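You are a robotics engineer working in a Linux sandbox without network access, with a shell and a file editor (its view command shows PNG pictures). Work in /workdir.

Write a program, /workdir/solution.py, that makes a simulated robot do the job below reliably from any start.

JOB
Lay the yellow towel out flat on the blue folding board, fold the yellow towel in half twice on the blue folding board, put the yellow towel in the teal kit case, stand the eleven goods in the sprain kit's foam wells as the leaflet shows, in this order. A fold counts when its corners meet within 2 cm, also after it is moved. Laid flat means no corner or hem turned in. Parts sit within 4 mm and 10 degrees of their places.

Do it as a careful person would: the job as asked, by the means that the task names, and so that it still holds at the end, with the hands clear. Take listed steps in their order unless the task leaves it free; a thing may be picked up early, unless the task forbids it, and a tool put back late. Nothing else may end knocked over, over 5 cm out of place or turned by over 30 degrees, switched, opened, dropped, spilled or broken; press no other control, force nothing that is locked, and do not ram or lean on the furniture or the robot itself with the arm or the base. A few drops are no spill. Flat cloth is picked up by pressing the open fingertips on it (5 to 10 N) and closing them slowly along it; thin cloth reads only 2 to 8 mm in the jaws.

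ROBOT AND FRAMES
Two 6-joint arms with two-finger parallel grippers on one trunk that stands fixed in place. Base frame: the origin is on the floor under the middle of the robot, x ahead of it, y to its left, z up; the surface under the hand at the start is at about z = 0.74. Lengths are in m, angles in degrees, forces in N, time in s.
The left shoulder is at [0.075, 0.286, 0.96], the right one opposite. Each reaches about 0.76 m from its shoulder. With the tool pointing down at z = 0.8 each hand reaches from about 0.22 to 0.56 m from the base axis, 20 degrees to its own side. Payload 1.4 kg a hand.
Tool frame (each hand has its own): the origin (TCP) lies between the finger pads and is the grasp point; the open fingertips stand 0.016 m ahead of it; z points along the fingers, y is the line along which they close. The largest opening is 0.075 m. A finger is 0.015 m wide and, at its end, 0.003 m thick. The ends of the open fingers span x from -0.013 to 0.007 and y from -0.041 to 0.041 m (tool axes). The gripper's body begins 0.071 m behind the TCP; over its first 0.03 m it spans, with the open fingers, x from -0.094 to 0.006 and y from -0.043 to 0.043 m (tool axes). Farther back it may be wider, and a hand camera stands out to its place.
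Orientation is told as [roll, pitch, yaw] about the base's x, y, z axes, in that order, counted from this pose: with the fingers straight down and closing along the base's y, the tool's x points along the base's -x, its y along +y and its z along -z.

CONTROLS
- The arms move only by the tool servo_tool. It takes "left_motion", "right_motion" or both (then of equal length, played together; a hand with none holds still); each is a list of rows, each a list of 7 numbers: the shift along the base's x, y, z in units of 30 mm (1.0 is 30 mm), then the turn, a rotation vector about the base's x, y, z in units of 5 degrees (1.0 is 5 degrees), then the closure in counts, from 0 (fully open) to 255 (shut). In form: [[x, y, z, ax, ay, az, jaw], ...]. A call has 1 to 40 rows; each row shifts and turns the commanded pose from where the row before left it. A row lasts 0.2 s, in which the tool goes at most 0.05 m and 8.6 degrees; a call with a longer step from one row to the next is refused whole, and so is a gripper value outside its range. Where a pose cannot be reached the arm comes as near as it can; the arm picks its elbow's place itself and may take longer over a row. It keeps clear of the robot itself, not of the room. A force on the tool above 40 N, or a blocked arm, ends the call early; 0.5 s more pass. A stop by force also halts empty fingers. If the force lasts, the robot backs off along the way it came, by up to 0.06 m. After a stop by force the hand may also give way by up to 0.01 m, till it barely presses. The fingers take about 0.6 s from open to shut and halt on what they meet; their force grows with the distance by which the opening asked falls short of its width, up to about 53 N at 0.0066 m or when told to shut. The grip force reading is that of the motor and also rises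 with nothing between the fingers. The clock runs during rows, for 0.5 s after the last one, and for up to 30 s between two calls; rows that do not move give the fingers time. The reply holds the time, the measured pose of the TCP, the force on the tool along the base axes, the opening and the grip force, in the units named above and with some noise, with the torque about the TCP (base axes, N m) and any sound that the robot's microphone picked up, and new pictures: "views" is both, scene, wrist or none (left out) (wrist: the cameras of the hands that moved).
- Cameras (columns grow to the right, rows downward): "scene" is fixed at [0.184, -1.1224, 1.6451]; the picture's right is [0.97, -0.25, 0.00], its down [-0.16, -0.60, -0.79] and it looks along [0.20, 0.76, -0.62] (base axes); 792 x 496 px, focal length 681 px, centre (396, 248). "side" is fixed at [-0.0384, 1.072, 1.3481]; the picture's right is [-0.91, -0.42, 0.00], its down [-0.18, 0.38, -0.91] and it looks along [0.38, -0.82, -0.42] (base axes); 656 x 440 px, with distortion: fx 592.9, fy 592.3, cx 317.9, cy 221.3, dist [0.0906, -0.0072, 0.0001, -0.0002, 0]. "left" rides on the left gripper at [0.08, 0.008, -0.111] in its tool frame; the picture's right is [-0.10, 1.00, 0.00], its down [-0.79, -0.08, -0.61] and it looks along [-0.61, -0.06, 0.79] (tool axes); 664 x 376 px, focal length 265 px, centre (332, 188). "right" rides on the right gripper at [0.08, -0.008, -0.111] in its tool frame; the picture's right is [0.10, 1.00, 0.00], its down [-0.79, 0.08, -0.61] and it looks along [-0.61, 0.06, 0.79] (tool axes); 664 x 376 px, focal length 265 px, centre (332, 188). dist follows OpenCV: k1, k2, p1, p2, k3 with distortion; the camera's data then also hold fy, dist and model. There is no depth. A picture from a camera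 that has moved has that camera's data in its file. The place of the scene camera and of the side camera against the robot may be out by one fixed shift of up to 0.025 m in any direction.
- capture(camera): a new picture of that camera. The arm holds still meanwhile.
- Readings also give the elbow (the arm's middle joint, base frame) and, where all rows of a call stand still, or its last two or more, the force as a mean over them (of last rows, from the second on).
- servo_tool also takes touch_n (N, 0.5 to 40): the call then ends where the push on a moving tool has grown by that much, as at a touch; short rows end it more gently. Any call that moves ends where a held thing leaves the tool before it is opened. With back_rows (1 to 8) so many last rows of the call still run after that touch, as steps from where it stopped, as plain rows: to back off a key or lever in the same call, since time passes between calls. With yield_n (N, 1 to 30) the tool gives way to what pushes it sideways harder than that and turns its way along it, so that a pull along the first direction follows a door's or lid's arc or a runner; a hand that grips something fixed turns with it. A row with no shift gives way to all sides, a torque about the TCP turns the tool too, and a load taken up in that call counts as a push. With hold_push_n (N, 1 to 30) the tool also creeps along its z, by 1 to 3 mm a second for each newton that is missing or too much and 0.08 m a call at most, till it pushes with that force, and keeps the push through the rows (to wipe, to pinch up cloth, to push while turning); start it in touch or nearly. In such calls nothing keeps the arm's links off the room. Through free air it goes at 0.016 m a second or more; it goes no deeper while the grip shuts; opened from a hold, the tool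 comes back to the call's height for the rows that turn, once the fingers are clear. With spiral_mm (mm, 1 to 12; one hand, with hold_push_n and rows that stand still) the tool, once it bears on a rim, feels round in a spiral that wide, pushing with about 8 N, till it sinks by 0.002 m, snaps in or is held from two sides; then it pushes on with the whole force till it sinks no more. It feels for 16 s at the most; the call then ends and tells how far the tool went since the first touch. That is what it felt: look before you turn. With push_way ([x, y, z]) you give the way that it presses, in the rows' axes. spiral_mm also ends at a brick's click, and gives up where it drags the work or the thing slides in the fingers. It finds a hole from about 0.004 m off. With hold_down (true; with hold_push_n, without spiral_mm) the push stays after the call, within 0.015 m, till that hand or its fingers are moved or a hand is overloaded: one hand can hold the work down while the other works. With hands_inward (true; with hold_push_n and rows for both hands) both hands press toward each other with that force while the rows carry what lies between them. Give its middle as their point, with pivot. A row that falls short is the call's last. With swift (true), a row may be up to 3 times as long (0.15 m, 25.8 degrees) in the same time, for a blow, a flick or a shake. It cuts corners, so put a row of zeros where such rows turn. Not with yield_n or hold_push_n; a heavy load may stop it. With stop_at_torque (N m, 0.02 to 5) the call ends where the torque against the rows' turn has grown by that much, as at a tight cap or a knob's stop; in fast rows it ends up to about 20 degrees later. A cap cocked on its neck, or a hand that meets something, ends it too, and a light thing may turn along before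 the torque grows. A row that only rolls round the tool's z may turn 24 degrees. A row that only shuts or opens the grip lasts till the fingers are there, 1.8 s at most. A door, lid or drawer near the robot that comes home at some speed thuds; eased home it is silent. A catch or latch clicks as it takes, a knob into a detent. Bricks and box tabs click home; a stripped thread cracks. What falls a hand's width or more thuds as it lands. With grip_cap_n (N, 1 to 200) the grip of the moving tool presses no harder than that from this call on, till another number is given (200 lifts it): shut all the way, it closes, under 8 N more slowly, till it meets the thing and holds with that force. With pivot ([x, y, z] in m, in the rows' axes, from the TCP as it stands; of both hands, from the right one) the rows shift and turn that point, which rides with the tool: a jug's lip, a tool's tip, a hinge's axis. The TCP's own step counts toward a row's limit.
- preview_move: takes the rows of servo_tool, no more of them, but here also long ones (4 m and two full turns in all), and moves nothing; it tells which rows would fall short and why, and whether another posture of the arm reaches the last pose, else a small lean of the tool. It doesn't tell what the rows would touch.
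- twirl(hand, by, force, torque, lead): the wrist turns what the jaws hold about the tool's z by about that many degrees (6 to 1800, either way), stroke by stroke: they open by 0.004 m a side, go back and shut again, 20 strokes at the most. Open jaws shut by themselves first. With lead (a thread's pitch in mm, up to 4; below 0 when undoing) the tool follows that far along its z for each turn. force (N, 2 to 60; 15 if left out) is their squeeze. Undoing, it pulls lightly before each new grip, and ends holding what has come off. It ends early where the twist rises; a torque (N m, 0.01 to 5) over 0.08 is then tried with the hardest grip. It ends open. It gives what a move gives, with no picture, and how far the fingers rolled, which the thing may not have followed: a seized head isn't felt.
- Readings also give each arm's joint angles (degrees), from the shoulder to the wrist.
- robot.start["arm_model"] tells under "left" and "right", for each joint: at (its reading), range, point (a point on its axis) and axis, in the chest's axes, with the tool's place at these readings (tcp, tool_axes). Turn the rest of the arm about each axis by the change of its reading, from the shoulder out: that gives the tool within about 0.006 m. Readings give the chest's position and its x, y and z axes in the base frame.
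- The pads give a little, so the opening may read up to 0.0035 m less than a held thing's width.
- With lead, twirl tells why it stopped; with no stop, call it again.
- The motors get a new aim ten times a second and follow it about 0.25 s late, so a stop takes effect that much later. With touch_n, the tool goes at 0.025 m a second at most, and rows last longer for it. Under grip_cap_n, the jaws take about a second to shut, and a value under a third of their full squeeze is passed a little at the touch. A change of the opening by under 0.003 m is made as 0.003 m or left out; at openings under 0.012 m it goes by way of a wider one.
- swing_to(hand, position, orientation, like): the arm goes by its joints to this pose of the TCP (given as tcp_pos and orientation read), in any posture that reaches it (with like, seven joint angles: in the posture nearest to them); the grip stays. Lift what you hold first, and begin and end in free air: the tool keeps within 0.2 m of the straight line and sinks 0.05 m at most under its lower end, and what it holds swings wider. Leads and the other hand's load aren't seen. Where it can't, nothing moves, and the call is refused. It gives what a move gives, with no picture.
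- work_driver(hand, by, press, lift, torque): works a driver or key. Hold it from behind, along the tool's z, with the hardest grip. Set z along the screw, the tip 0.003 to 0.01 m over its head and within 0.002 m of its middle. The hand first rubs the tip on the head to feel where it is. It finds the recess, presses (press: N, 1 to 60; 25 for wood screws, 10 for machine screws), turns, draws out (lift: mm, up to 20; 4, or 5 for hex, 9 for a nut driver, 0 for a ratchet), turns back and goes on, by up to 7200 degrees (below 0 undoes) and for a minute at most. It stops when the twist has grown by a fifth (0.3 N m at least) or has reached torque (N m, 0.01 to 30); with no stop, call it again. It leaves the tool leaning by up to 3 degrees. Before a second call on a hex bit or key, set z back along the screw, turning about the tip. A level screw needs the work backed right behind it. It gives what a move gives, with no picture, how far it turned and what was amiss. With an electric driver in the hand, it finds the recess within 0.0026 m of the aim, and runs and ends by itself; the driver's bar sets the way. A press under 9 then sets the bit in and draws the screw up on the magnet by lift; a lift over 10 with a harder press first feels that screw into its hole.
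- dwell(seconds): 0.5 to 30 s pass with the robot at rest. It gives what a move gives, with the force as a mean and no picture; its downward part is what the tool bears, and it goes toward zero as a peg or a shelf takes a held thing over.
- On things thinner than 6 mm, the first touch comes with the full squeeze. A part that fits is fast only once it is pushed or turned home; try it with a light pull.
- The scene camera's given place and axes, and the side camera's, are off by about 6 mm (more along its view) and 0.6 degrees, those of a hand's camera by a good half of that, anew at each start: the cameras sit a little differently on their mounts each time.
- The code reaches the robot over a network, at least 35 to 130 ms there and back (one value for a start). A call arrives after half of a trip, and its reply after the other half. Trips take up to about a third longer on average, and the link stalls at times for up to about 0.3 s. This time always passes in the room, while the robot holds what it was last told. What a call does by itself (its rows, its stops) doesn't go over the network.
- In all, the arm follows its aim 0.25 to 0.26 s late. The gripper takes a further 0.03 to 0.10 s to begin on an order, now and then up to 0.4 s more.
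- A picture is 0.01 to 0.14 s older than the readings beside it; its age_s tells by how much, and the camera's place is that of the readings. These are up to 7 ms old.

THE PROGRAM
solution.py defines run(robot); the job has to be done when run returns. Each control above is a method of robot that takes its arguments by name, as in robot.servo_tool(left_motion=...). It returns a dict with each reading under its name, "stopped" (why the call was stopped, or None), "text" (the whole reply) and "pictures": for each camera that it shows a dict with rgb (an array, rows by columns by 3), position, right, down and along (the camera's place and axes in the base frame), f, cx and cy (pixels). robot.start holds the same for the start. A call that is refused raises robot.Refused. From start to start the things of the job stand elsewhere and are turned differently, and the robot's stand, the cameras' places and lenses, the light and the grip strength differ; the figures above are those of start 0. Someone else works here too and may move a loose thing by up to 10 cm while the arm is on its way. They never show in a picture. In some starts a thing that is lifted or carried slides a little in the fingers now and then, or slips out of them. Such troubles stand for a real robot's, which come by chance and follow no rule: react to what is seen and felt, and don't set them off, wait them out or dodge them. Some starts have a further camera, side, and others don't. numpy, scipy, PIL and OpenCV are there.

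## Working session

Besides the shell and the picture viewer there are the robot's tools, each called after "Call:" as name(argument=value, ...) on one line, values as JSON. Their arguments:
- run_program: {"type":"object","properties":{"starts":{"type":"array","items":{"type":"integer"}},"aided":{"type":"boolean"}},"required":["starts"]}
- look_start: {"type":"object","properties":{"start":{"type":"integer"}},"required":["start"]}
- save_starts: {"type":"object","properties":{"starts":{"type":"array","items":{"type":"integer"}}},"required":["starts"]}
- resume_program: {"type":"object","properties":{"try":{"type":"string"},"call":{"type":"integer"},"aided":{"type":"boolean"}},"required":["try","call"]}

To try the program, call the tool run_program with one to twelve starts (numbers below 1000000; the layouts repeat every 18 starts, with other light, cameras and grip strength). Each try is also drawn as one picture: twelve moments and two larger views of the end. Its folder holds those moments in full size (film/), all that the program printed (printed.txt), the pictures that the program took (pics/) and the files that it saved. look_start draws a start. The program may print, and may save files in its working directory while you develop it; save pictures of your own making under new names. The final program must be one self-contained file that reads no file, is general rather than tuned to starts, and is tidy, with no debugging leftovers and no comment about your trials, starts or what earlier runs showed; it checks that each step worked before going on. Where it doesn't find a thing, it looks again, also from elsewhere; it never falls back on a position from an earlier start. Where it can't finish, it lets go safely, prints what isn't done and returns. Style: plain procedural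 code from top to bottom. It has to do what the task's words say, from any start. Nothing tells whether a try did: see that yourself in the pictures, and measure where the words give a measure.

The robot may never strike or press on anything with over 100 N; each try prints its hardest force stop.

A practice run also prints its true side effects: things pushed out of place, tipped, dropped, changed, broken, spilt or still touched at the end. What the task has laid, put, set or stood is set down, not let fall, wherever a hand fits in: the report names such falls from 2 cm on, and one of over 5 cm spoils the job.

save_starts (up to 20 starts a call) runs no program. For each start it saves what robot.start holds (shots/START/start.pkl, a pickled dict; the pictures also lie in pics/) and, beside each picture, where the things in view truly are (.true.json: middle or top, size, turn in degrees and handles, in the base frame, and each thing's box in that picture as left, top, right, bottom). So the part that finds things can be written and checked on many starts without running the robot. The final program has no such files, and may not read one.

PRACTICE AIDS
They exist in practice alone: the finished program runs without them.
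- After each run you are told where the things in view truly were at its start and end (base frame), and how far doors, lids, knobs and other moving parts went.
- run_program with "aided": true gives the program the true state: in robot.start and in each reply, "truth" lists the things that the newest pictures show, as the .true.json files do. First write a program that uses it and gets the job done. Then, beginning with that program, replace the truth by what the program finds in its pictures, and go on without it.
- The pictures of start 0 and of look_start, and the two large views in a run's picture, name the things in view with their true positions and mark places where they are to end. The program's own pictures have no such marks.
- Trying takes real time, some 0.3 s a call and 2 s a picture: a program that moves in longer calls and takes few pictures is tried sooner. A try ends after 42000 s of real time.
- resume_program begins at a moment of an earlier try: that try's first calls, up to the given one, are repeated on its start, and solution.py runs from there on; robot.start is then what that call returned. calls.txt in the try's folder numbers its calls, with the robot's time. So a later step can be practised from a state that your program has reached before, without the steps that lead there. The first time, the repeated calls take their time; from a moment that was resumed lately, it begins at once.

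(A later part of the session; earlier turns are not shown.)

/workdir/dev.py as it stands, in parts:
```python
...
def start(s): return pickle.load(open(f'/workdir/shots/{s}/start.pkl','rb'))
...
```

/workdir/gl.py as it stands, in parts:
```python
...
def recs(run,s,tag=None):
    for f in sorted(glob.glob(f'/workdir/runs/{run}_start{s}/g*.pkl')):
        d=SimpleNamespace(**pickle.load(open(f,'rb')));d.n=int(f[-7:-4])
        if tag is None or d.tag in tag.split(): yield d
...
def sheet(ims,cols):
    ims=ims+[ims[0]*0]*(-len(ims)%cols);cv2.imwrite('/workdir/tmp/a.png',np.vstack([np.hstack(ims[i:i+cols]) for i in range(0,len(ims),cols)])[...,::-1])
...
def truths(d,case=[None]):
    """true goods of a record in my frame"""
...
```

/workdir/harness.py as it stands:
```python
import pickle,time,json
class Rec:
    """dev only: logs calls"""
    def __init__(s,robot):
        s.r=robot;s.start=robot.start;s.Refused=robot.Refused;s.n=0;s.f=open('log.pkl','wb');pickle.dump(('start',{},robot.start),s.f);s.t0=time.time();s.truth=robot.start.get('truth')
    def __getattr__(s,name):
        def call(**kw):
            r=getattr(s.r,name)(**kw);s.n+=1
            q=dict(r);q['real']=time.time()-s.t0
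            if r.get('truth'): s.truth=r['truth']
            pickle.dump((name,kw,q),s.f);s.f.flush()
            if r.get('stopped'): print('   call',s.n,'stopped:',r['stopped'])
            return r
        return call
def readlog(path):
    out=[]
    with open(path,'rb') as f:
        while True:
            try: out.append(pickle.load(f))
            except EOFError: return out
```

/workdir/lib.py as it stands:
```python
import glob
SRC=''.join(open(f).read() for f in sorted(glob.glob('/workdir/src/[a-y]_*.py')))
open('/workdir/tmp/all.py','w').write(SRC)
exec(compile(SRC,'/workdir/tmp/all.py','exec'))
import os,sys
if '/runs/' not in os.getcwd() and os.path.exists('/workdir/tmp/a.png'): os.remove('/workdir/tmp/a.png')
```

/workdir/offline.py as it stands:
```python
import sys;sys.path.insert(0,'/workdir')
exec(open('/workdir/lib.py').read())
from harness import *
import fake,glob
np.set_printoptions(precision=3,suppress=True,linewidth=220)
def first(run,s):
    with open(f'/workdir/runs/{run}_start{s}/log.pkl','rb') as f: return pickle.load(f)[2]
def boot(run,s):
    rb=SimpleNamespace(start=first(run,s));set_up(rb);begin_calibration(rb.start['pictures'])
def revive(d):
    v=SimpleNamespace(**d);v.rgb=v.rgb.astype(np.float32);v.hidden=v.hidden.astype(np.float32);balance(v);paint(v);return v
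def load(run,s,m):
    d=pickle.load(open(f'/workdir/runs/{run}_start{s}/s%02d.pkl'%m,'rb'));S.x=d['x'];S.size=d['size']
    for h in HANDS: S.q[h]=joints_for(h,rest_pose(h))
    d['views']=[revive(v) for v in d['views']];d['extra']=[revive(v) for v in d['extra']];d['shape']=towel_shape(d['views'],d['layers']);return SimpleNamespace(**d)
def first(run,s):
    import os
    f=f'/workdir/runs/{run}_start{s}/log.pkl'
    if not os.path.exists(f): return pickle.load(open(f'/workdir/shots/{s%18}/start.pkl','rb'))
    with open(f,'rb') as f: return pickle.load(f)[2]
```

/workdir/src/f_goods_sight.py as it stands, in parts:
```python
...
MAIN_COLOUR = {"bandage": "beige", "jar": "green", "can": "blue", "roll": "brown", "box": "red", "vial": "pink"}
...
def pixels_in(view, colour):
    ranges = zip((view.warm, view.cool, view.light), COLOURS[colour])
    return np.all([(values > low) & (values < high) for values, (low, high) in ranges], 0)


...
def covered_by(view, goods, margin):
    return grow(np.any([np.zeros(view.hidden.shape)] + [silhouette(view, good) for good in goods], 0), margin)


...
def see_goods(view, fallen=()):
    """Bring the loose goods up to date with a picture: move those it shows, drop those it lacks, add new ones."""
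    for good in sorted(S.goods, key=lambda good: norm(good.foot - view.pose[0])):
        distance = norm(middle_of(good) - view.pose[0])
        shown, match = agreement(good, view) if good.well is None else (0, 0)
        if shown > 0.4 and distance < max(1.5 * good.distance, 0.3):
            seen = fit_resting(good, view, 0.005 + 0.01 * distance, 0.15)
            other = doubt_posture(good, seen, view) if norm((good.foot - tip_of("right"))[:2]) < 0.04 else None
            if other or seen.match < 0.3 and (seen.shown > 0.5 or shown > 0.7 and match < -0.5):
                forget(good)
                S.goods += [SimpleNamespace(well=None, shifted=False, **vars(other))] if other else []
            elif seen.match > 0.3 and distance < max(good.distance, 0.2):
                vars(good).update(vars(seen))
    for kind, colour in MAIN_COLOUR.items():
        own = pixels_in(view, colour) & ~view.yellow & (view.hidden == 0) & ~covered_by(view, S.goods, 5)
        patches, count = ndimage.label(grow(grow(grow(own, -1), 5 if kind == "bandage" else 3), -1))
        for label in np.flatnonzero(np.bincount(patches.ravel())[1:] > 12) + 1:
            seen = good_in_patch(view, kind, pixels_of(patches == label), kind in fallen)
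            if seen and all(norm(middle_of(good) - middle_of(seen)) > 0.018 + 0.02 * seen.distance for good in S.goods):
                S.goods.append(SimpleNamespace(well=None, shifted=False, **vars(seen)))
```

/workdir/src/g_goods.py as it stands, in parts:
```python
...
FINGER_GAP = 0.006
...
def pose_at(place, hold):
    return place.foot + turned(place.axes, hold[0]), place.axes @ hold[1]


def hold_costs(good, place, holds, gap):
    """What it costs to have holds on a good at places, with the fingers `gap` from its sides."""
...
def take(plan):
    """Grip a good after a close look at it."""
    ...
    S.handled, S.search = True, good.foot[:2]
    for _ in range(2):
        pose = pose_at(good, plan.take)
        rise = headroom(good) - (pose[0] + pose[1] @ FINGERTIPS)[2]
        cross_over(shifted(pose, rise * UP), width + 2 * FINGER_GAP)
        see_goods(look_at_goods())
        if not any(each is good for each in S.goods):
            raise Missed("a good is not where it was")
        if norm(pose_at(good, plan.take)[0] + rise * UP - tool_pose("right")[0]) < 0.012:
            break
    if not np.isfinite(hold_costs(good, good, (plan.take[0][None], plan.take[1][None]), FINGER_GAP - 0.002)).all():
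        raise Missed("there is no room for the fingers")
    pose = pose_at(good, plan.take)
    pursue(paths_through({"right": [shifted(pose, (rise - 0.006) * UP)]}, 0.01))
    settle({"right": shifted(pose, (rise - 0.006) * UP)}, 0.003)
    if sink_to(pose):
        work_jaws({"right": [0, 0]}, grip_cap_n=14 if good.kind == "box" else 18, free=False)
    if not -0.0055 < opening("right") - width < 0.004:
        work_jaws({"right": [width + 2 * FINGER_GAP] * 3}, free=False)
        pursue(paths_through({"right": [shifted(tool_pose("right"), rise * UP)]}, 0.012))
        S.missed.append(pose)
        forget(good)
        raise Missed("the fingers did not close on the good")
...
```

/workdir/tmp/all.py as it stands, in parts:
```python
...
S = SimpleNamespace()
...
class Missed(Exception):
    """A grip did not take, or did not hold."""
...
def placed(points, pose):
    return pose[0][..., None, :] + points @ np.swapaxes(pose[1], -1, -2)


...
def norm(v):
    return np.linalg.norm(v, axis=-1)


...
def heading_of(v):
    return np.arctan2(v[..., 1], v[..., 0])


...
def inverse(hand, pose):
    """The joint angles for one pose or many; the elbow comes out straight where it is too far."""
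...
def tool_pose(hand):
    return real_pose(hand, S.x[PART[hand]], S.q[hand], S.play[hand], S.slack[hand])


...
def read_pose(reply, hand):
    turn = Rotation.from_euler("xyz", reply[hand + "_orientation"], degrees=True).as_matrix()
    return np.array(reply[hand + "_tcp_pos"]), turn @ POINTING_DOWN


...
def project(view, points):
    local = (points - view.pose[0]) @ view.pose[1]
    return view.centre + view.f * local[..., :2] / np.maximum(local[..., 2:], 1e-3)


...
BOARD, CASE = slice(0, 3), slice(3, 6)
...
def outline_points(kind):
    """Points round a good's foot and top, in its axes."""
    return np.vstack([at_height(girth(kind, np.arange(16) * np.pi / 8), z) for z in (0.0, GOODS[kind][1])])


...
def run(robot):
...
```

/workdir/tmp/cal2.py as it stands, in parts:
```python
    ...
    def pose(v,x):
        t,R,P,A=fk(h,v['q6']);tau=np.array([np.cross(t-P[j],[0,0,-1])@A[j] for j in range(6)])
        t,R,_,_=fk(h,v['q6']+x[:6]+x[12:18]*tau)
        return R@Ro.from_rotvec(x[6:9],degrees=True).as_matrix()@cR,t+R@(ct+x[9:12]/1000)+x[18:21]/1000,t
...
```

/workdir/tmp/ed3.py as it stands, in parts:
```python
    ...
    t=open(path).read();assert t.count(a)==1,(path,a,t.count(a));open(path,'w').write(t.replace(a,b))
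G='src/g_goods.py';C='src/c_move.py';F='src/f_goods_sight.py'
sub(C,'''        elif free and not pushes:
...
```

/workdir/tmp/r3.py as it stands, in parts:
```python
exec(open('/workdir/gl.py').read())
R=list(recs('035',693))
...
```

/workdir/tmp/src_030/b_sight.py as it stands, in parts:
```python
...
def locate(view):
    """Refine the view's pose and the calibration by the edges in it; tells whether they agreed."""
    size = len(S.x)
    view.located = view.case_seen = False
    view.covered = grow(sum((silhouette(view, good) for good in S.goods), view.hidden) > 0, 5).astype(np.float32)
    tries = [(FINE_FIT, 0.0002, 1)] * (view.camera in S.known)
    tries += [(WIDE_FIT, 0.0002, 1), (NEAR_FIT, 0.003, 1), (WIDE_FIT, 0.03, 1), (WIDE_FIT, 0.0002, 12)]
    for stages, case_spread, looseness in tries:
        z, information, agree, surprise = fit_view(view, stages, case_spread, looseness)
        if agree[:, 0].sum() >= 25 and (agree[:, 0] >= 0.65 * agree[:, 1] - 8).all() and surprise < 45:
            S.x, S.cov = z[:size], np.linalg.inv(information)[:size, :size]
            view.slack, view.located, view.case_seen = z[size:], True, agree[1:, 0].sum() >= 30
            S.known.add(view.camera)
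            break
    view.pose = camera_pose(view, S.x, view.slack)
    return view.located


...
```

```bash
cd /workdir; cat > tmp/rerun.py <<'E'
"""exact offline re-execution of a logged run: feeds the logged replies to the program"""
import sys,glob,pickle;sys.path.insert(0,'/workdir')
from harness import readlog
import numpy as np
np.set_printoptions(precision=3,suppress=True,linewidth=220)
class Diverged(BaseException): pass
class Player:
    Refused=type('Refused',(Exception,),{})
    def __init__(s,path):
        s.log=readlog(path);s.start=s.log[0][2];s.n=0;s.truth=s.start.get('truth');s.t0=1e18;s.strict=True
    def __getattr__(s,name):
        def call(**kw):
            s.n+=1
            if s.n>=len(s.log): raise Diverged('end')
            nm,k,r=s.log[s.n]
            if nm!=name or k.get('camera')!=kw.get('camera'): raise Diverged('call %d %s %s'%(s.n,nm,name))
            if r.get('truth'): s.truth=r['truth']
            return r
        return call
E
cat > tmp/r4.py <<'E'
exec(open('/workdir/tmp/rerun.py').read())
exec(open('/workdir/lib.py').read())
rb=Player('/workdir/runs/035_start693/log.pkl')
old=fit_view
def fit_view(view,stages,cs,lo):
    r=old(view,stages,cs,lo)
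    if rb.n>=230:
        print(rb.n,view.camera,len(stages),cs,lo,'agree',r[2].tolist(),'surprise %.1f'%r[3],r[0][CASE],flush=True)
    return r
oldl=locate
def locate(view):
    if rb.n>=230: pickle.dump(({k:v for k,v in S.__dict__.items() if k not in('robot','reply')},view),open('/workdir/tmp/loc693_%d_%s.pkl'%(rb.n,view.camera),'wb'))
    return oldl(view)
pack_towel=lambda:None
try: run(rb)
except Diverged as e: print(e)
E
time python3 tmp/r4.py
```

```text
231 right 4 0.0002 1 agree [[41, 42], [0, 0], [0, 0]] surprise 1.8 [ 0.426 -0.08   0.011]
241 right 4 0.0002 1 agree [[21, 23], [1, 1], [0, 0]] surprise 0.8 [ 0.426 -0.08   0.011]
241 right 10 0.0002 1 agree [[21, 23], [1, 1], [0, 0]] surprise 0.8 [ 0.426 -0.08   0.011]
241 right 7 0.003 1 agree [[21, 23], [1, 1], [0, 0]] surprise 0.8 [ 0.426 -0.08   0.01 ]
241 right 10 0.03 1 agree [[20, 23], [2, 9], [0, 0]] surprise 1.3 [ 0.433 -0.08  -0.088]
241 right 10 0.0002 12 agree [[21, 23], [1, 1], [0, 0]] surprise 0.0 [ 0.426 -0.08   0.011]
246 right 4 0.0002 1 agree [[23, 27], [1, 2], [0, 0]] surprise 0.3 [ 0.426 -0.08   0.011]
246 right 10 0.0002 1 agree [[23, 27], [1, 2], [0, 0]] surprise 0.3 [ 0.426 -0.08   0.011]
246 right 7 0.003 1 agree [[23, 27], [1, 2], [0, 0]] surprise 0.3 [ 0.426 -0.08   0.011]
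246 right 10 0.03 1 agree [[23, 27], [2, 2], [0, 0]] surprise 0.2 [ 0.419 -0.084  0.011]
248 right 4 0.0002 1 agree [[22, 22], [0, 0], [0, 3]] surprise 1.6 [ 0.42  -0.084  0.011]
248 right 10 0.0002 1 agree [[22, 22], [0, 0], [0, 0]] surprise 1.6 [ 0.42  -0.084  0.011]
248 right 7 0.003 1 agree [[22, 22], [0, 0], [2, 4]] surprise 1.8 [ 0.413 -0.081  0.032]
248 right 10 0.03 1 agree [[22, 22], [0, 0], [3, 14]] surprise 2.2 [ 0.412 -0.107 -0.063]
253 right 4 0.0002 1 agree [[28, 31], [0, 0], [0, 8]] surprise 0.2 [ 0.412 -0.107 -0.063]
256 right 4 0.0002 1 agree [[47, 47], [1, 5], [2, 14]] surprise 2.7 [ 0.416 -0.104 -0.101]
257 scene 10 0.0002 1 agree [[103, 107], [1, 5], [0, 0]] surprise 1.5 [ 0.416 -0.104 -0.096]
257 right 4 0.0002 1 agree [[47, 47], [22, 22], [0, 0]] surprise 2.3 [ 0.426 -0.08   0.014]
259 right 4 0.0002 1 agree [[49, 49], [24, 24], [0, 0]] surprise 1.0 [ 0.426 -0.08   0.014]
260 scene 4 0.0002 1 agree [[103, 107], [14, 14], [0, 0]] surprise 0.0 [ 0.426 -0.08   0.014]
260 right 4 0.0002 1 agree [[49, 49], [24, 24], [0, 0]] surprise 0.7 [ 0.426 -0.08   0.013]
262 right 4 0.0002 1 agree [[15, 15], [24, 27], [0, 0]] surprise 0.3 [ 0.426 -0.08   0.013]
263 scene 4 0.0002 1 agree [[103, 108], [14, 14], [0, 0]] surprise 0.0 [ 0.426 -0.08   0.013]
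263 right 4 0.0002 1 agree [[15, 15], [24, 27], [0, 0]] surprise 0.3 [ 0.426 -0.081  0.012]
265 right 4 0.0002 1 agree [[25, 25], [25, 26], [0, 0]] surprise 1.3 [ 0.426 -0.08   0.015]
266 scene 4 0.0002 1 agree [[103, 107], [14, 14], [0, 0]] surprise 0.0 [ 0.426 -0.08   0.015]
266 right 4 0.0002 1 agree [[25, 25], [26, 27], [0, 0]] surprise 1.0 [ 0.426 -0.08   0.017]
Not done: standing the goods in their wells (the case is not to be found).
268 right 4 0.0002 1 agree [[0, 0], [0, 0], [0, 0]] surprise 0.0 [ 0.426 -0.08   0.017]
268 right 10 0.0002 1 agree [[0, 0], [0, 0], [0, 0]] surprise 0.0 [ 0.426 -0.08   0.017]
268 right 7 0.003 1 agree [[0, 0], [0, 0], [0, 0]] surprise 0.0 [ 0.426 -0.08   0.017]
268 right 10 0.03 1 agree [[0, 0], [0, 0], [0, 0]] surprise 0.0 [ 0.426 -0.08   0.017]
268 right 10 0.0002 12 agree [[0, 0], [0, 0], [0, 0]] surprise 0.0 [ 0.426 -0.08   0.017]
273 right 4 0.0002 1 agree [[0, 0], [0, 0], [0, 0]] surprise 0.0 [ 0.426 -0.08   0.017]
273 right 10 0.0002 1 agree [[0, 0], [0, 0], [0, 0]] surprise 0.0 [ 0.426 -0.08   0.017]
273 right 7 0.003 1 agree [[0, 0], [0, 0], [0, 0]] surprise 0.0 [ 0.426 -0.08   0.017]
273 right 10 0.03 1 agree [[0, 0], [0, 0], [0, 0]] surprise 0.0 [ 0.426 -0.08   0.017]
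273 right 10 0.0002 12 agree [[0, 0], [0, 0], [0, 0]] surprise 0.0 [ 0.426 -0.08   0.017]
real	1m12.365s
user	1m21.043s
sys	0m0.489s
```

```bash
cd /workdir; for s in 679 697 733 751 769; do echo == $s; grep -a '6box\*\|6via\*' runs/035_start$s/dev.txt | cut -c1-260; done; cat > tmp/r5.py <<'E'
exec(open('/workdir/gl.py').read())
R={d.n:d for d in recs('035',715)}
ims=[]
for n in (35,37,39,41,42,44,45,47,48,50,51,52):
    d=R[n];v=SimpleNamespace(**d.view);tr=[t for t in truths(d) if t.kind=='box'];g=[g for g in d.goods if g.kind=='box']
    im=np.ascontiguousarray(v.rgb.astype(np.uint8))
    for t,c in [(t,(0,255,0)) for t in tr]+[(t,(255,255,0)) for t in g]:
        cv2.polylines(im,[cv2.convexHull(project(v,placed(outline_points('box'),(t.foot,t.axes))).astype(np.int32))],True,c)
    cv2.putText(im,'%d %s'%(n,d.tag),(200,20),0,.5,(255,0,0));ims.append(im[:300,166:498])
    print(n,d.tag,v.located,'cam',v.pose[0],'tool',d.tool[0],[t.foot for t in tr],[t.t['yaw'] for t in tr],[(t.foot,heading_of(t.axes[:,0])/DEG) for t in g])
sheet(ims,4)
E
python3 tmp/r5.py
```

```text
== 679
6via* t-37 c0.5 g31 #111 see [-2,0,0]0/0 w15 |00 [-3,-1,0]1/1 
6box* t-67 c7.0 g34 #123 H[6,-3,10] G[3,-1,10] G[3,-1,7] G[3,-1,8] G[6,-1,8] G[5,0,17] G[2,0,0] MISSED(the fingers did not close on the good) NEW35 box [766,-399] [-4,-2,0]0/0 m0.77 
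6box* t-65 c5.5 g36 #138 H[2,-2,3] MISSED(there is no room for the fingers) 
6box* t-67 c7.5 g37 #141 H[0,3,0] G[0,1,0] see [1,0,0]0/0 w39 GOT 3  NEW38 box [767,-395] [-4,0,0]0/0 m0.78  MISSED(again) 
6box* t-65 c4.8 g39 #152 H[2,0,3] MISSED(there is no room for the fingers) 
6box* t-67 c6.8 g40 #155 H[4,0,6] G[-3,0,-9] G[-3,0,-15] G[-2,0,-14] see [-2,-1,0]0/0 w39 GOT 2  NEW41 box [768,-403] [-5,-2,0]0/0 m0.77  MISSED(again) 
6box* t-65 c5.2 g42 #168 H[2,-1,5] MISSED(there is no room for the fingers) 
6box* t-67 c8.7 g43 #171 H[0,3,-2] G[2,0,1] see [4,-2,0]0/0 w39 GOT 2  |00 [-1,0,-3]0/1 
== 697
6via* t-37 c0.5 g42 #135 see [-1,1,0]0/0 w15 |00 [-2,0,0]1/0 NEW44 can [375,-566] ? m0.84 
6box* t-67 c6.9 g45 #148 H[6,-1,7] G[4,0,11] G[0,0,-5] G[0,0,-3] see [0,0,0]0/0 w39 GOT 1  NEW46 box [769,-400] [-4,-2,0]0/0 m0.77  MISSED(again) 
6box* t-65 c5.2 g47 #162 H[1,-1,0] MISSED(there is no room for the fingers) 
6box* t-67 c8.4 g48 #165 H[0,1,-2] G[1,0,1] see [4,-1,0]0/0 w39 GOT 2  NEW49 box [772,-397] [-3,-2,0]0/0 m0.78  MISSED(again) 
6box* t-67 c7.0 g50 #176 H[2,-1,14] H[3,0,15] MISSED(there is no room for the fingers) 
6box* t-67 c8.6 g52 #181 H[4,2,12] H[8,1,26] MISSED(there is no room for the fingers) NEW54 box [770,-400] [-5,-5,0]0/0 m0.82 MISSED(a good seems out of reach) 
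6box* t-67 c6.9 g55 #188 H[3,-1,14] H[6,2,19] MISSED(there is no room for the fingers) 
6box* t-67 c8.9 g57 #193 H[-2,1,0] G[-4,1,-2] see [4,-1,0]0/0 w39 GOT 4  |00 [-2,-4,0]1/1 
== 733
6via* t-37 c0.5 g31 #110 see [-2,1,0]0/0 w15 |10 [-2,-2,0]1/1 
6box* t-67 c7.1 g34 #122 H[3,-2,8] G[1,1,1] see [2,-1,0]0/0 w39 GOT 1  NEW35 box [768,-401] [-4,-2,0]0/0 m0.78  MISSED(again) 
6box* t-65 c5.0 g36 #134 H[0,-1,5] MISSED(there is no room for the fingers) 
6box* t-67 c7.2 g37 #137 H[2,1,7] G[3,-2,5] G[2,-1,8] see [2,0,0]0/0 w39 GOT 2  NEW38 box [769,-404] [-4,-2,0]0/0 m0.78  MISSED(again) 
6box* t-65 c5.3 g39 #149 H[1,-2,7] MISSED(there is no room for the fingers) 
6box* t-67 c7.0 g40 #152 H[1,2,5] MISSED(there is no room for the fingers) NEW41 box [768,-403] [-5,-2,0]0/0 m0.83 MISSED(a good seems out of reach) 
6box* t-65 c5.2 g42 #157 H[0,-3,10] H[0,0,-5] MISSED(there is no room for the fingers) 
6box* t-67 c7.3 g44 #162 H[-1,2,-4] {#165 10 (right hand): the arm was blocked; the commanded pos} H[-15,2,9] MISSED(there is no room for the fingers) NEW46 box [768,-403] [-5,-2,0]0/0 m0.82 MISSED(a good seems out of reach) 
6box* t-67 c6.8 g47 #170 H[3,-2,16] H[1,-1,11] G[0,0,6] G[-1,3,6] see [1,-4,0]0/0 w39 GOT 5  |00 [-2,-2,-2]1/1 
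== 751
6via* t-35 c0.5 g27 #104 see [-2,0,0]0/0 w15 |10 [-1,-2,0]0/1 
6box* t-67 c7.0 g30 #116 H[2,-3,4] G[2,-3,-1] G[2,-2,-2] G[0,-1,-3] see [-1,-1,0]0/0 w39 GOT 1  NEW31 box [766,-402] [-6,-1,0]0/0 m0.80  MISSED(again) 
6box* t-65 c4.8 g32 #130 H[1,-1,4] MISSED(there is no room for the fingers) 
6box* t-67 c7.3 g33 #133 H[3,1,4] MISSED(there is no room for the fingers) 
6box* t-67 c8.6 g34 #135 H[-3,-1,-9] G[1,0,2] see [5,0,0]0/0 w39 GOT 3  NEW35 box [769,-399] [-7,-2,0]0/0 m0.79  MISSED(again) 
6box* t-65 c5.1 g36 #146 H[0,-3,4] MISSED(there is no room for the fingers) 
6box* t-67 c8.6 g37 #149 H[0,1,0] MISSED(there is no room for the fingers) NEW38 box [767,-398] [-8,0,0]0/0 m0.83 MISSED(a good seems out of reach) 
6box* t-65 c5.1 g39 #154 H[1,-4,5] MISSED(there is no room for the fingers) 
6box* t-67 c8.7 g40 #157 H[3,1,8] G[1,-1,6] G[0,0,4] see [0,-1,0]0/0 w39 GOT 4  |00 [-2,-1,-2]1/2 
== 769
6via* t-37 c0.5 g29 #108 see [-2,1,0]0/0 w15 |00 [1,-3,1]0/1 
6box* t-67 c6.8 g32 #120 H[2,-2,1] G[5,-2,10] G[2,-1,5] see [0,0,0]0/0 w40 GOT 1  NEW33 box [764,-401] [-6,-1,0]0/0 m0.78  MISSED(again) 
6box* t-65 c4.7 g34 #133 H[1,-1,6] MISSED(there is no room for the fingers) 
6box* t-67 c6.8 g35 #136 H[6,2,13] H[9,2,14] G[1,1,0] G[2,1,6] G[0,0,1] G[0,0,-5] see [-7,-1,0]0/0 w40 GOT 2  NEW37 box [763,-404] [-6,-1,0]0/0 m0.77  MISSED(again) 
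6box* t-65 c4.7 g38 #152 H[1,-2,6] MISSED(there is no room for the fingers) 
6box* t-67 c6.8 g39 #155 H[2,2,4] G[3,-2,9] G[1,-2,5] see [1,0,0]0/0 w39 GOT 2  |00 [-1,0,-5]0/2 
35 take False cam [ 0.645 -0.355  0.794] tool [ 0.769 -0.394  0.829] [array([ 0.773, -0.395,  0.74 ])] [-15.0] [(array([ 0.774, -0.394,  0.74 ]), np.float64(70.67557514332864))]
37 take False cam [ 0.642 -0.358  0.793] tool [ 0.765 -0.395  0.829] [array([ 0.775, -0.395,  0.74 ])] [-20.0] [(array([ 0.77 , -0.396,  0.74 ]), np.float64(71.26177898312156))]
39 take False cam [ 0.636 -0.339  0.785] tool [ 0.756 -0.388  0.817] [array([ 0.775, -0.395,  0.74 ])] [-20.0] [(array([ 0.774, -0.394,  0.74 ]), np.float64(66.35805469470982))]
41 take False cam [ 0.644 -0.356  0.797] tool [ 0.768 -0.391  0.832] [array([ 0.777, -0.391,  0.74 ])] [-21.0] [(array([ 0.773, -0.393,  0.74 ]), np.float64(72.32439207885523))]
42 take False cam [ 0.656 -0.339  0.805] tool [ 0.777 -0.387  0.849] [array([ 0.777, -0.391,  0.74 ])] [-21.0] [(array([ 0.775, -0.391,  0.74 ]), np.float64(66.98069847990473))]
44 take False cam [ 0.646 -0.35   0.796] tool [ 0.768 -0.392  0.831] [array([ 0.777, -0.391,  0.74 ])] [-21.0] [(array([ 0.773, -0.393,  0.74 ]), np.float64(69.85773540428995))]
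45 take False cam [ 0.642 -0.337  0.756] tool [ 0.769 -0.387  0.801] [array([ 0.777, -0.391,  0.74 ])] [-21.0] [(array([ 0.778, -0.391,  0.74 ]), np.float64(65.84976404676358))]
47 take False cam [ 0.64  -0.419  0.795] tool [ 0.769 -0.421  0.83 ] [array([ 0.778, -0.417,  0.74 ])] [5.0] [(array([ 0.773, -0.419,  0.74 ]), np.float64(87.1484508676093))]
48 take False cam [ 0.631 -0.399  0.78 ] tool [ 0.76  -0.416  0.81 ] [array([ 0.778, -0.417,  0.74 ])] [5.0] [(array([ 0.778, -0.42 ,  0.74 ]), np.float64(80.62289072127895))]
50 take False cam [ 0.637 -0.421  0.797] tool [ 0.766 -0.416  0.832] [array([ 0.778, -0.417,  0.74 ])] [5.0] [(array([ 0.771, -0.414,  0.74 ]), np.float64(90.52717283068323))]
51 take False cam [ 0.634 -0.427  0.762] tool [ 0.766 -0.418  0.796] [array([ 0.778, -0.417,  0.74 ])] [5.0] [(array([ 0.778, -0.418,  0.74 ]), np.float64(92.493107066143))]
52 look_from_above False cam [ 0.391 -0.358  1.076] tool [ 0.515 -0.374  1.026] [array([ 0.794, -0.439,  0.74 ])] [19.0] []
```

View /workdir/tmp/a.png

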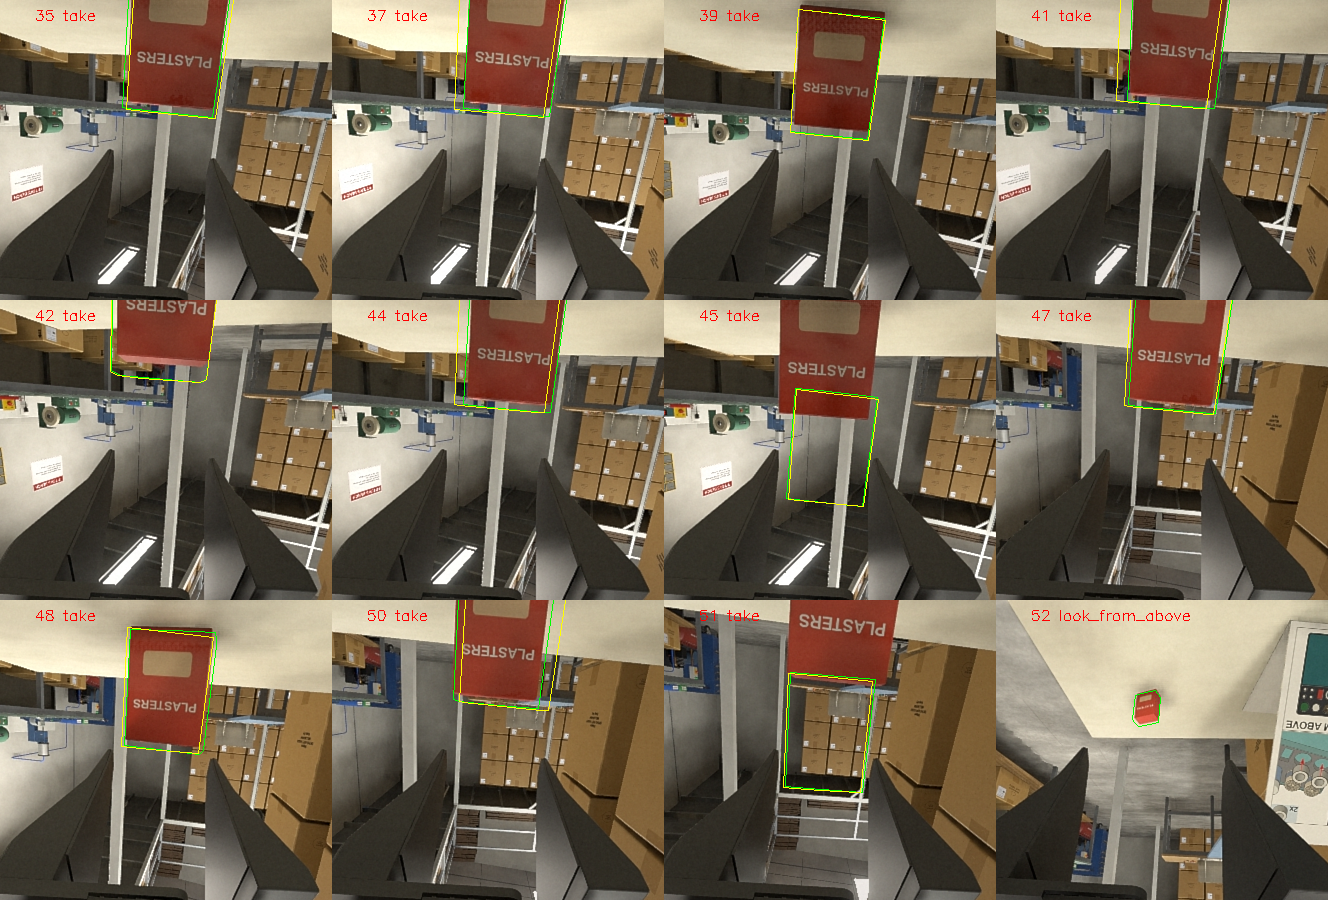

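```bash
cd /workdir; cat > tmp/r6.py <<'E'
exec(open('/workdir/gl.py').read())
boot('035',715)
L=readlog('/workdir/runs/035_start715/log.pkl')
R={d.n:d for d in recs('035',715)}
print(L[0][2]['arm_model']['right']['range'],S.limits['right']/DEG)
for lo,hi in((R[44].call-1,R[45].call+5),(R[50].call-1,R[51].call+6)):
  for n in range(lo,hi):
    nm,k,r=L[n]
    q=inverse('right',read_pose(r,'right')) if 'right_tcp_pos' in r else None
    rows=np.array(k.get('right_motion',np.zeros((0,7))))
    print(n,nm,len(rows),r.get('clock'),r.get('right_tcp_pos'),r.get('right_orientation'),r.get('right_joint angles'),None if q is None else (q/DEG).round(1),'bend %.0f'%((q[2]-STRAIGHT)/DEG) if q is not None else '',r.get('right_force'),(r['pictures']['right']['position'],r['pictures']['right'].get('age_s')) if r.get('pictures') and 'right' in r['pictures'] else '')
    if len(rows): print('    sum',(rows[:,:3].sum(0)*30).round(1),(rows[:,3:6].sum(0)*5).round(1),'z rows',(rows[:,2]*30).round(0))
print(R[45].x[PART['right']][:13]/DEG)
E
python3 tmp/r6.py
```

```text
[[-148.0, 173.0], [-88.0, 118.0], [0.0, 0.0], [2.0, 175.0], [-88.0, 88.0], [2.0, 178.0], [-118.0, 118.0]] [[-148.  -88.  -88.  -88.  -88. -118.]
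 [ 173.  118.   85.   88.   88.  118.]]
164 servo_tool 17 372.2 [0.7785, -0.3925, 0.8187] [-0.2, -65.5, -19.2] [-4.6, 80.1, 0.0, 34.2, 1.0, 103.4, 6.2] [ -4.6  80.1 -55.8   0.9 -13.4   6.2] bend 20 [-3.9, 1.3, 2.3] 
    sum [ 72.9   4.8 -57.7] [-0.3 -2.8  0. ] z rows [ -0.  -0.  -0.  -0.  -1.  -1.  -1.  -1.  -1.  -1.  -1.  -1. -24. -18. -15.   5.   1.]
165 capture 0 None None None None None  None (array([ 0.651, -0.356,  0.791]), 0.036)
166 servo_tool 7 376.4 [0.7796, -0.3881, 0.7892] [-1.6, -64.1, -21.6] [-3.4, 91.0, 0.0, 17.3, 9.1, 108.0, 8.3] [ -3.4  91.2 -73.1   9.2 -17.9   8.2] bend 3 [1.9, -0.5, -1.2] 
    sum [5.  3.2 0.2] [-0.3 -0.  -3.9] z rows [ 7. -4.  0.  0.  5. -6. -2.]
167 capture 0 None None None None None  None (array([ 0.646, -0.343,  0.752]), 0.029)
168 servo_tool 16 381.7 [0.7592, -0.3896, 0.79] [-2.9, -64.6, -25.1] [-2.6, 78.6, 0.0, 42.9, -3.8, 113.2, 10.3] [ -2.6  78.6 -47.2  -3.7 -23.1  10.3] bend 29 [-3.8, -0.3, -1.6] 
    sum [-15.6   0.8  19.8] [-0.2 -1.4 -4.6] z rows [9. 1. 1. 1. 1. 1. 1. 1. 1. 1. 1. 1. 1. 1. 0. 0.]
169 servo_tool 3 382.9 [0.7606, -0.3865, 0.7938] [-2.3, -63.9, -25.4] [-2.4, 78.9, 0.0, 40.8, -1.2, 112.7, 10.7] [ -2.4  78.9 -49.2  -1.2 -22.8  10.7] bend 27 [-1.7, 0.3, -2.1] 
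    sum [1.3 5.4 4. ] [0.9 1.  1.8] z rows [-2.  4.  2.]
170 servo_tool 3 384.0 [0.7625, -0.3875, 0.783] [-2.1, -64.4, -25.8] [-2.5, 80.8, 0.0, 39.6, -2.5, 112.9, 10.7] [ -2.4  81.  -50.7  -2.4 -23.   10.7] bend 26 [-10.0, 0.2, 2.0] 
    sum [ -3.8  -7.3 -49.5] [-0.9  0.4 -1.9] z rows [-43.  -4.  -2.]
171 servo_tool 2 388.2 [0.7652, -0.388, 0.7869] [-1.1, -65.2, -26.8] [-2.5, 81.0, 0.0, 39.1, -3.1, 113.1, 10.8] [ -2.5  81.1 -51.2  -2.8 -23.   10.8] bend 25 [-9.6, -0.9, 2.9] 
    sum [ 0. -0.  0.] [-0. -0. -0.] z rows [0. 0.]
186 servo_tool 17 451.8 [0.7761, -0.4153, 0.8206] [2.8, -66.0, -1.2] [-11.7, 79.5, 0.0, 35.4, -0.3, 77.6, -4.3] [-11.7  79.6 -54.7  -0.3  12.4  -4.4] bend 22 [-3.3, -0.5, 2.2] 
    sum [ 73.6  12.  -72.1] [-0.8 -2.6  0. ] z rows [ -0.  -0.  -0.  -1.  -1.  -1.  -1.  -1.  -1.  -1.  -1.  -1. -28. -24. -15.   4.   0.]
187 capture 0 None None None None None  None (array([ 0.644, -0.427,  0.792]), 0.047)
188 servo_tool 7 456.1 [0.7749, -0.4175, 0.785] [4.2, -63.2, -0.1] [-12.4, 90.8, 0.0, 18.1, 8.8, 74.9, -5.7] [-12.4  91.2 -72.7   9.3  15.2  -5.7] bend 4 [1.0, -0.1, -1.5] 
    sum [ 5.  -8.  -0.2] [-0.5 -0.3  3.9] z rows [ 8. -4. -0. -0.  5. -6. -2.]
189 capture 0 None None None None None  None (array([ 0.64 , -0.433,  0.758]), 0.031)
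190 servo_tool 15 461.1 [0.763, -0.4102, 0.7889] [-1.2, -63.1, -17.1] [-6.8, 78.5, 0.0, 42.6, -3.7, 100.4, 4.7] [ -6.8  78.6 -47.6  -3.6 -10.4   4.7] bend 29 [-1.8, -0.1, -2.0] 
    sum [-8.  10.1 21.3] [ -0.2   0.5 -23.8] z rows [ 9.  1.  1.  1.  1.  1.  1.  1.  1.  1.  1.  1. -6.  3.  3.]
191 servo_tool 4 462.5 [0.7647, -0.4116, 0.7918] [-0.4, -63.5, -18.5] [-6.8, 78.9, 0.0, 41.4, -3.3, 100.9, 5.3] [ -6.8  78.9 -48.5  -3.3 -10.9   5.3] bend 28 [-8.5, 0.6, 1.3] 
    sum [ -6.9   0.1 -35.8] [ 0.3  2.6 -0.4] z rows [-45.   4.   4.   1.]
192 servo_tool 3 463.6 [0.7647, -0.4111, 0.7918] [-0.7, -63.5, -18.0] [-6.8, 78.8, 0.0, 41.5, -3.3, 100.7, 5.1] [ -6.8  78.8 -48.4  -3.4 -10.7   5.1] bend 28 [-7.8, 1.8, 1.3] 
    sum [ 0.7  4.7 -1.5] [-0.5  0.5  2.5] z rows [-6.  4.  1.]
193 servo_tool 3 464.8 [0.7648, -0.4107, 0.7918] [-0.4, -63.5, -18.3] [-6.8, 78.8, 0.0, 41.6, -3.4, 100.7, 5.2] [ -6.8  78.8 -48.4  -3.4 -10.7   5.2] bend 28 [-7.1, 1.1, 1.9] 
    sum [ 0.1 -0.   0.1] [ 1.  -0.4 -1. ] z rows [-5.  4.  1.]
194 servo_tool 4 466.2 [0.7677, -0.4116, 0.7797] [-0.5, -64.0, -18.3] [-6.8, 81.6, 0.0, 39.1, -4.2, 100.8, 5.1] [ -6.8  81.6 -50.9  -4.2 -10.9   5.1] bend 25 [-10.6, 1.1, 4.0] 
    sum [  5.5  -4.6 -11.8] [-1.2 -2.4 -0.3] z rows [-4. -4. -3. -1.]
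[ 0.232  0.366 -0.044 -4.17  -1.562  0.05  -0.034 -0.037 -0.079 -0.024 -0.176 -0.105  0.782]
```

```bash
cd /workdir; cp -r src tmp/src_035; cat > tmp/ed4.py <<'E'
def sub(f,a,b):
    p='/workdir/src/'+f;s=open(p).read();assert s.count(a)==1,(f,a,s.count(a));open(p,'w').write(s.replace(a,b))
sub('g_goods.py','''        if norm(pose_at(good, plan.take)[0] + rise * UP - tool_pose("right")[0]) < 0.012:
            break
    if not np.isfinite(hold_costs(good, good, (plan.take[0][None], plan.take[1][None]), FINGER_GAP - 0.002)).all():
        raise Missed("there is no room for the fingers")
''','''        if not np.isfinite(hold_costs(good, good, (plan.take[0][None], plan.take[1][None]), FINGER_GAP - 0.002)).all():
            raise Missed("the planned hold is not to be had")
        if norm(pose_at(good, plan.take)[0] + rise * UP - tool_pose("right")[0]) < 0.012:
            break
''')
sub('b_sight.py','''        if agree[:, 0].sum() >= 25 and (agree[:, 0] >= 0.65 * agree[:, 1] - 8).all() and surprise < 45:
            S.x, S.cov = z[:size], np.linalg.inv(information)[:size, :size]
            view.slack, view.located, view.case_seen = z[size:], True, agree[1:, 0].sum() >= 30
''','''        fits = agree[:, 0].sum() >= 25 and (agree[:, 0] >= 0.65 * agree[:, 1] - 8).all() and surprise < 45
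        case_seen = agree[1:, 0].sum() >= 30 - len(S.filled)
        if fits and (case_seen or case_spread < 0.001):
            S.x, S.cov = z[:size], np.linalg.inv(information)[:size, :size]
            view.slack, view.located, view.case_seen = z[size:], True, case_seen
''')
sub('f_goods_sight.py','''    for kind, colour in MAIN_COLOUR.items():
        own = pixels_in(view, colour) & ~view.yellow & (view.hidden == 0) & ~covered_by(view, S.goods, 5)
''','''    towel = view.yellow & (view.warm < -0.4 * view.cool)
    for kind, colour in MAIN_COLOUR.items():
        own = pixels_in(view, colour) & ~towel & (view.hidden == 0) & ~covered_by(view, S.goods, 5)
''')
E
python3 tmp/ed4.py; grep -n "case_seen\|find_case\|\.located" src/*.py; cat src/d_cloth_sight.py
```

```text
src/b_sight.py:361:    view.located = view.case_seen = False
src/b_sight.py:368:        case_seen = agree[1:, 0].sum() >= 30 - len(S.filled)
src/b_sight.py:369:        if fits and (case_seen or case_spread < 0.001):
src/b_sight.py:371:            view.slack, view.located, view.case_seen = z[size:], True, case_seen
src/b_sight.py:375:    return view.located
src/c_move.py:351:def find_case(hand):
src/c_move.py:356:        if not view.case_seen:
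src/c_move.py:362:        if view.case_seen:
src/e_towel.py:404:    find_case("right")
src/g_goods.py:371:    return view.case_seen or any(shown > 0.3 and match > 0.35 for shown, match in looks)
src/g_goods.py:406:            find_case("right")
src/g_goods.py:475:    find_case("right")


# -------------------------------------------------------------------------------------- seeing the towel

TOWEL_SIDES, MAP_STEP = np.array([0.278, 0.298]), 0.0015


def towel_shape(views, layers=1):
    """The towel's outline as points 2 mm apart, anticlockwise, and which of them were clearly seen."""
    grid = level_grid(S.x[BOARD] - [0, 0.1, 0], BOARD_HALF + [0.1, 0.2], MAP_STEP)
    towel, ground, sure = np.zeros((3,) + grid.shape[:2], bool)
    for view in views:
        free = np.zeros(grid.shape[:2], bool)
        for z in (BOARD_Z, BOARD_Z + min(0.007 * layers - 0.0035, 0.02)):
            uv = project(view, at_height(grid, z))
            seen, yellow = in_sight(view, uv), sample(view.yellow, uv) > 0.45
            towel |= seen & yellow
            free |= seen & ~yellow & (sample(grow(view.blue | view.teal | view.pale, 2), uv) > 0.5)
        ground |= free
        sure |= free & (sight_error(view.pose[0], at_height(grid, BOARD_Z)) < 0.007)
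    patches = ndimage.label(grow(grow(towel & ~ground, -2), 2))[0]
    sizes = np.bincount(patches.ravel(), minlength=2)[1:]
    if sizes.max() * MAP_STEP ** 2 < 0.02 * TOWEL_SIDES.prod():
        return None
    mask = ndimage.binary_fill_holes(towel & ~ground & grow(patches == sizes.argmax() + 1, 4))
    cells = max(cv2.findContours(mask.astype(np.uint8), cv2.RETR_EXTERNAL, cv2.CHAIN_APPROX_NONE)[0], key=len)[:, 0]
    line = ndimage.gaussian_filter1d(grid[cells[:, 1], cells[:, 0]], 1, axis=0, mode="wrap")
    run = np.r_[0, np.cumsum(norm(np.diff(line, axis=0)))]
    even = np.arange(0, run[-1], 0.002)
    clear = grow(sure, 3)[cells[:, 1], cells[:, 0]]
    return SimpleNamespace(outline=np.c_[np.interp(even, run, line[:, 0]), np.interp(even, run, line[:, 1])],
                           clear=np.interp(even, run, clear) > 0.5,
                           spread=mask.sum() * MAP_STEP ** 2 / TOWEL_SIDES.prod(), views=views)


def cross(a, b):
    return a[..., 0] * b[..., 1] - a[..., 1] * b[..., 0]


def corner_at(shape, index):
    """The outline at an index as a corner: its point, its two hems, and whether it is a clean right angle."""
    tip, middles, hems, waves = shape.outline[index], [], [], []
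    for side in (1, -1):
        points = np.take(shape.outline, index + side * np.arange(4, 21), 0, mode="wrap")
        middles.append(points.mean(0))
        hems.append(unit(points[9:].mean(0) - points[:8].mean(0)))
        waves.append(np.abs(cross(points - middles[-1], hems[-1])).max())
    meeting = middles[0] + hems[0] * cross(middles[1] - middles[0], hems[1]) / max(cross(*hems), 1e-3)
    sharp = norm(meeting - tip) < 0.008 and cross(*hems) > np.cos(20 * DEG)
    clean = sharp and max(waves) < 0.003 and np.take(shape.clear, index + np.arange(-12, 13), mode="wrap").all()
    return SimpleNamespace(point=meeting if sharp else tip, hems=hems, index=index, clean=clean)


def corners_of(shape):
    """Every clearly seen place where the outline bends sharply outward."""
    ahead, behind = (np.roll(shape.outline, count, 0) - shape.outline for count in (-10, 10))
    bend = np.pi - (heading_of(behind) - heading_of(ahead)) % (2 * np.pi)
    peaks = (bend == ndimage.maximum_filter1d(bend, 21, mode="wrap")) & (bend > 35 * DEG) & shape.clear
    return [corner_at(shape, index) for index in np.flatnonzero(peaks)]


def outermost(shape, scores):
    """The corner of the outline that scores highest, clean ones being preferred."""
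    best = np.where(shape.clear, scores, scores - 1).argmax()
    rivals = [c for c in corners_of(shape) if scores[c.index] > scores[best] - (0.025 if c.clean else 0.008)]
    return max(rivals, key=lambda c: scores[c.index] + 0.02 * c.clean, default=corner_at(shape, best))


def bulge(shape, a, b):
    """How far the outline strays from the straight line on its way from one corner to the next."""
    points = np.roll(shape.outline, -a.index, 0)[:(b.index - a.index) % len(shape.outline) + 1]
    return np.abs(cross(points - a.point, unit(b.point - a.point))).max()


def four_corners(shape):
    """The outline's near right, far right, far left and near left corners."""
    yaw = wrap(cv2.minAreaRect(shape.outline.astype(np.float32))[2] * DEG, np.pi / 2)
    return [outermost(shape, shape.outline @ direction(yaw + turn * DEG)) for turn in (-135, -45, 45, 135)]


def sides_of(corners):
    points = np.array([corner.point for corner in corners])
    return norm(np.roll(points, -1, 0) - points)


def lies_flat(shape):
    corners = four_corners(shape)
    missing = min((np.tile(order, 2) - sides_of(corners) for order in (TOWEL_SIDES, TOWEL_SIDES[::-1])), key=norm)
    return (all(corner.clean for corner in corners) and missing.max() < 0.018 and shape.spread > 0.93
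            and max(bulge(shape, corners[i - 1], corners[i]) for i in range(4)) < 0.012)


def long_way(shape):
    """The heading from the middle of the towel's right side to that of its left side."""
    corners = four_corners(shape)
    return heading_of(corners[2].point + corners[3].point - corners[0].point - corners[1].point)


def squared(shape, point, axis):
    """The corner near a point where the outermost hems of several layers would meet, given the heading of one."""
    frame = np.r_[point, axis]
    local = to_frame(frame, shape.outline[norm(shape.outline - point) < 0.025])
    return SimpleNamespace(point=from_frame(frame, local.max(0)), axis=axis)


def outer_corner(shape, index):
    """One of the four corners of a folded towel, taken round all its layers."""
    return squared(shape, four_corners(shape)[index].point, long_way(shape) + (index + 1) * np.pi / 2)


def folded_as(shape, size, slack):
    """Whether the outline is a full rectangle that is about this deep and this long."""
    extent = np.ptp(to_frame(np.array([0, 0, long_way(shape) - np.pi / 2]), shape.outline), axis=0)
    return ((extent - size < slack).all() and (extent - size > -0.02).all()
            and shape.spread * TOWEL_SIDES.prod() > 0.8 * extent.prod())


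def top_of(layers):
    return BOARD_Z + 0.006 * layers - 0.003


def rumpled(shape, layers):
    """Whether sharp shadows show well within a folded towel's outline."""
    frame = np.r_[shape.outline.mean(0), long_way(shape)]
    grid = from_frame(frame, level_grid((0, 0), np.ptp(to_frame(frame, shape.outline), axis=0) / 2 - 0.035, 0.002))
    for view in shape.views:
        uv = project(view, at_height(grid, top_of(layers)))
        light = cv2.GaussianBlur(np.log(sample(view.shade[..., :2].sum(2), uv)), (0, 0), 0.8)
        if ((np.hypot(*np.gradient(light)) > 0.05) & grow(in_sight(view, uv), -3)).sum() > 80:
            return True
    return False


def top_corner(view, corner, layers):
    """Where the top layer's hems meet, in the frame of a folded towel's outer corner; None if they do not show."""
    grid = level_grid((-0.035, -0.035), 0.05, 0.001)
    uv = project(view, at_height(from_frame(np.r_[corner.point, corner.axis], grid), top_of(layers)))
    light = sample(view.shade[..., :2].sum(2), uv) * (sample(view.yellow, uv) > 0.5)
    light /= np.median(light[light > 0]) if light.any() else 1
    along, hems = np.arange(2, 35), np.zeros((2,) + light.shape, np.float32)
    for side in (0, 1):
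        fall = np.clip(np.roll(light, 1, side) - np.roll(light, -1, side), -0.12, 0.12) * grow(in_sight(view, uv), -2)
        for slope in np.linspace(-0.3, 0.3, 9):
            line = np.zeros((71, 71), np.float32)
            line[35 + np.round(slope * along).astype(int), 35 - along] = 1 / len(along)
            hems[side] = np.maximum(hems[side], ndimage.correlate(fall, line.T if side else line, mode="constant"))
    meetings = grid[(hems.min(0) > 0.066) & (hems.sum(0) == ndimage.maximum_filter(hems.sum(0), 5))]
    return meetings[meetings.sum(1).argmin()] if len(meetings) else None


def survey_towel(hand, points, layers=1, wanted=None):
    """Look at some points, then from elsewhere until the wanted part of the towel's outline is clear."""
    views, tried = [], []
    for _ in range(6):
        views.append(look_at(hand, at_height(points, BOARD_Z), BOARD_Z + 0.13, tried))
        shape = towel_shape(views, layers)
        if shape is None:
            points = patch(S.x[BOARD][:2] + [0, (0, -0.3, 0.15)[len(views) % 3]], 0.18)
            continue
        unclear = ~shape.clear & (wanted(shape.outline) if wanted else True)
        if unclear.sum() < 5:
            break
        points = np.vstack([shape.outline[unclear][::4] + 0.015 * direction(a * np.pi / 2) for a in range(4)])
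    if shape is None:
        raise Stuck("the towel is not to be seen")
    return shape


def corner_in(view, corner, layers=1, within=0.03):
    """A corner as a picture shows it, or None where it shows none near its place."""
    shape = towel_shape([view], layers)
    found = [c for c in corners_of(shape) if norm(c.point - corner.point) < within] if shape else []
    seen = min(found, key=lambda c: norm(c.point - corner.point), default=None)
    return squared(shape, seen.point, corner.axis) if seen and layers > 1 else seen


def corner_gap(shape, index, layers):
    """How far apart a close look shows the layers at a corner; the lowest counts where it was seen before the fold."""
    corner, tried = outer_corner(shape, index), []
    for _ in range(3):
        view = look_at("left", at_height(patch(corner.point, 0.04), top_of(layers)), BOARD_Z + 0.085, tried)
        corner = corner_in(view, corner, layers) or corner
        top = top_corner(view, corner, layers)
        if top is not None:
            lowest = to_frame(np.r_[corner.point, corner.axis], S.covered[index]) if index in S.covered else top
            return max(norm(top), norm(lowest), norm(lowest - top) - 0.004)
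    return np.inf
```

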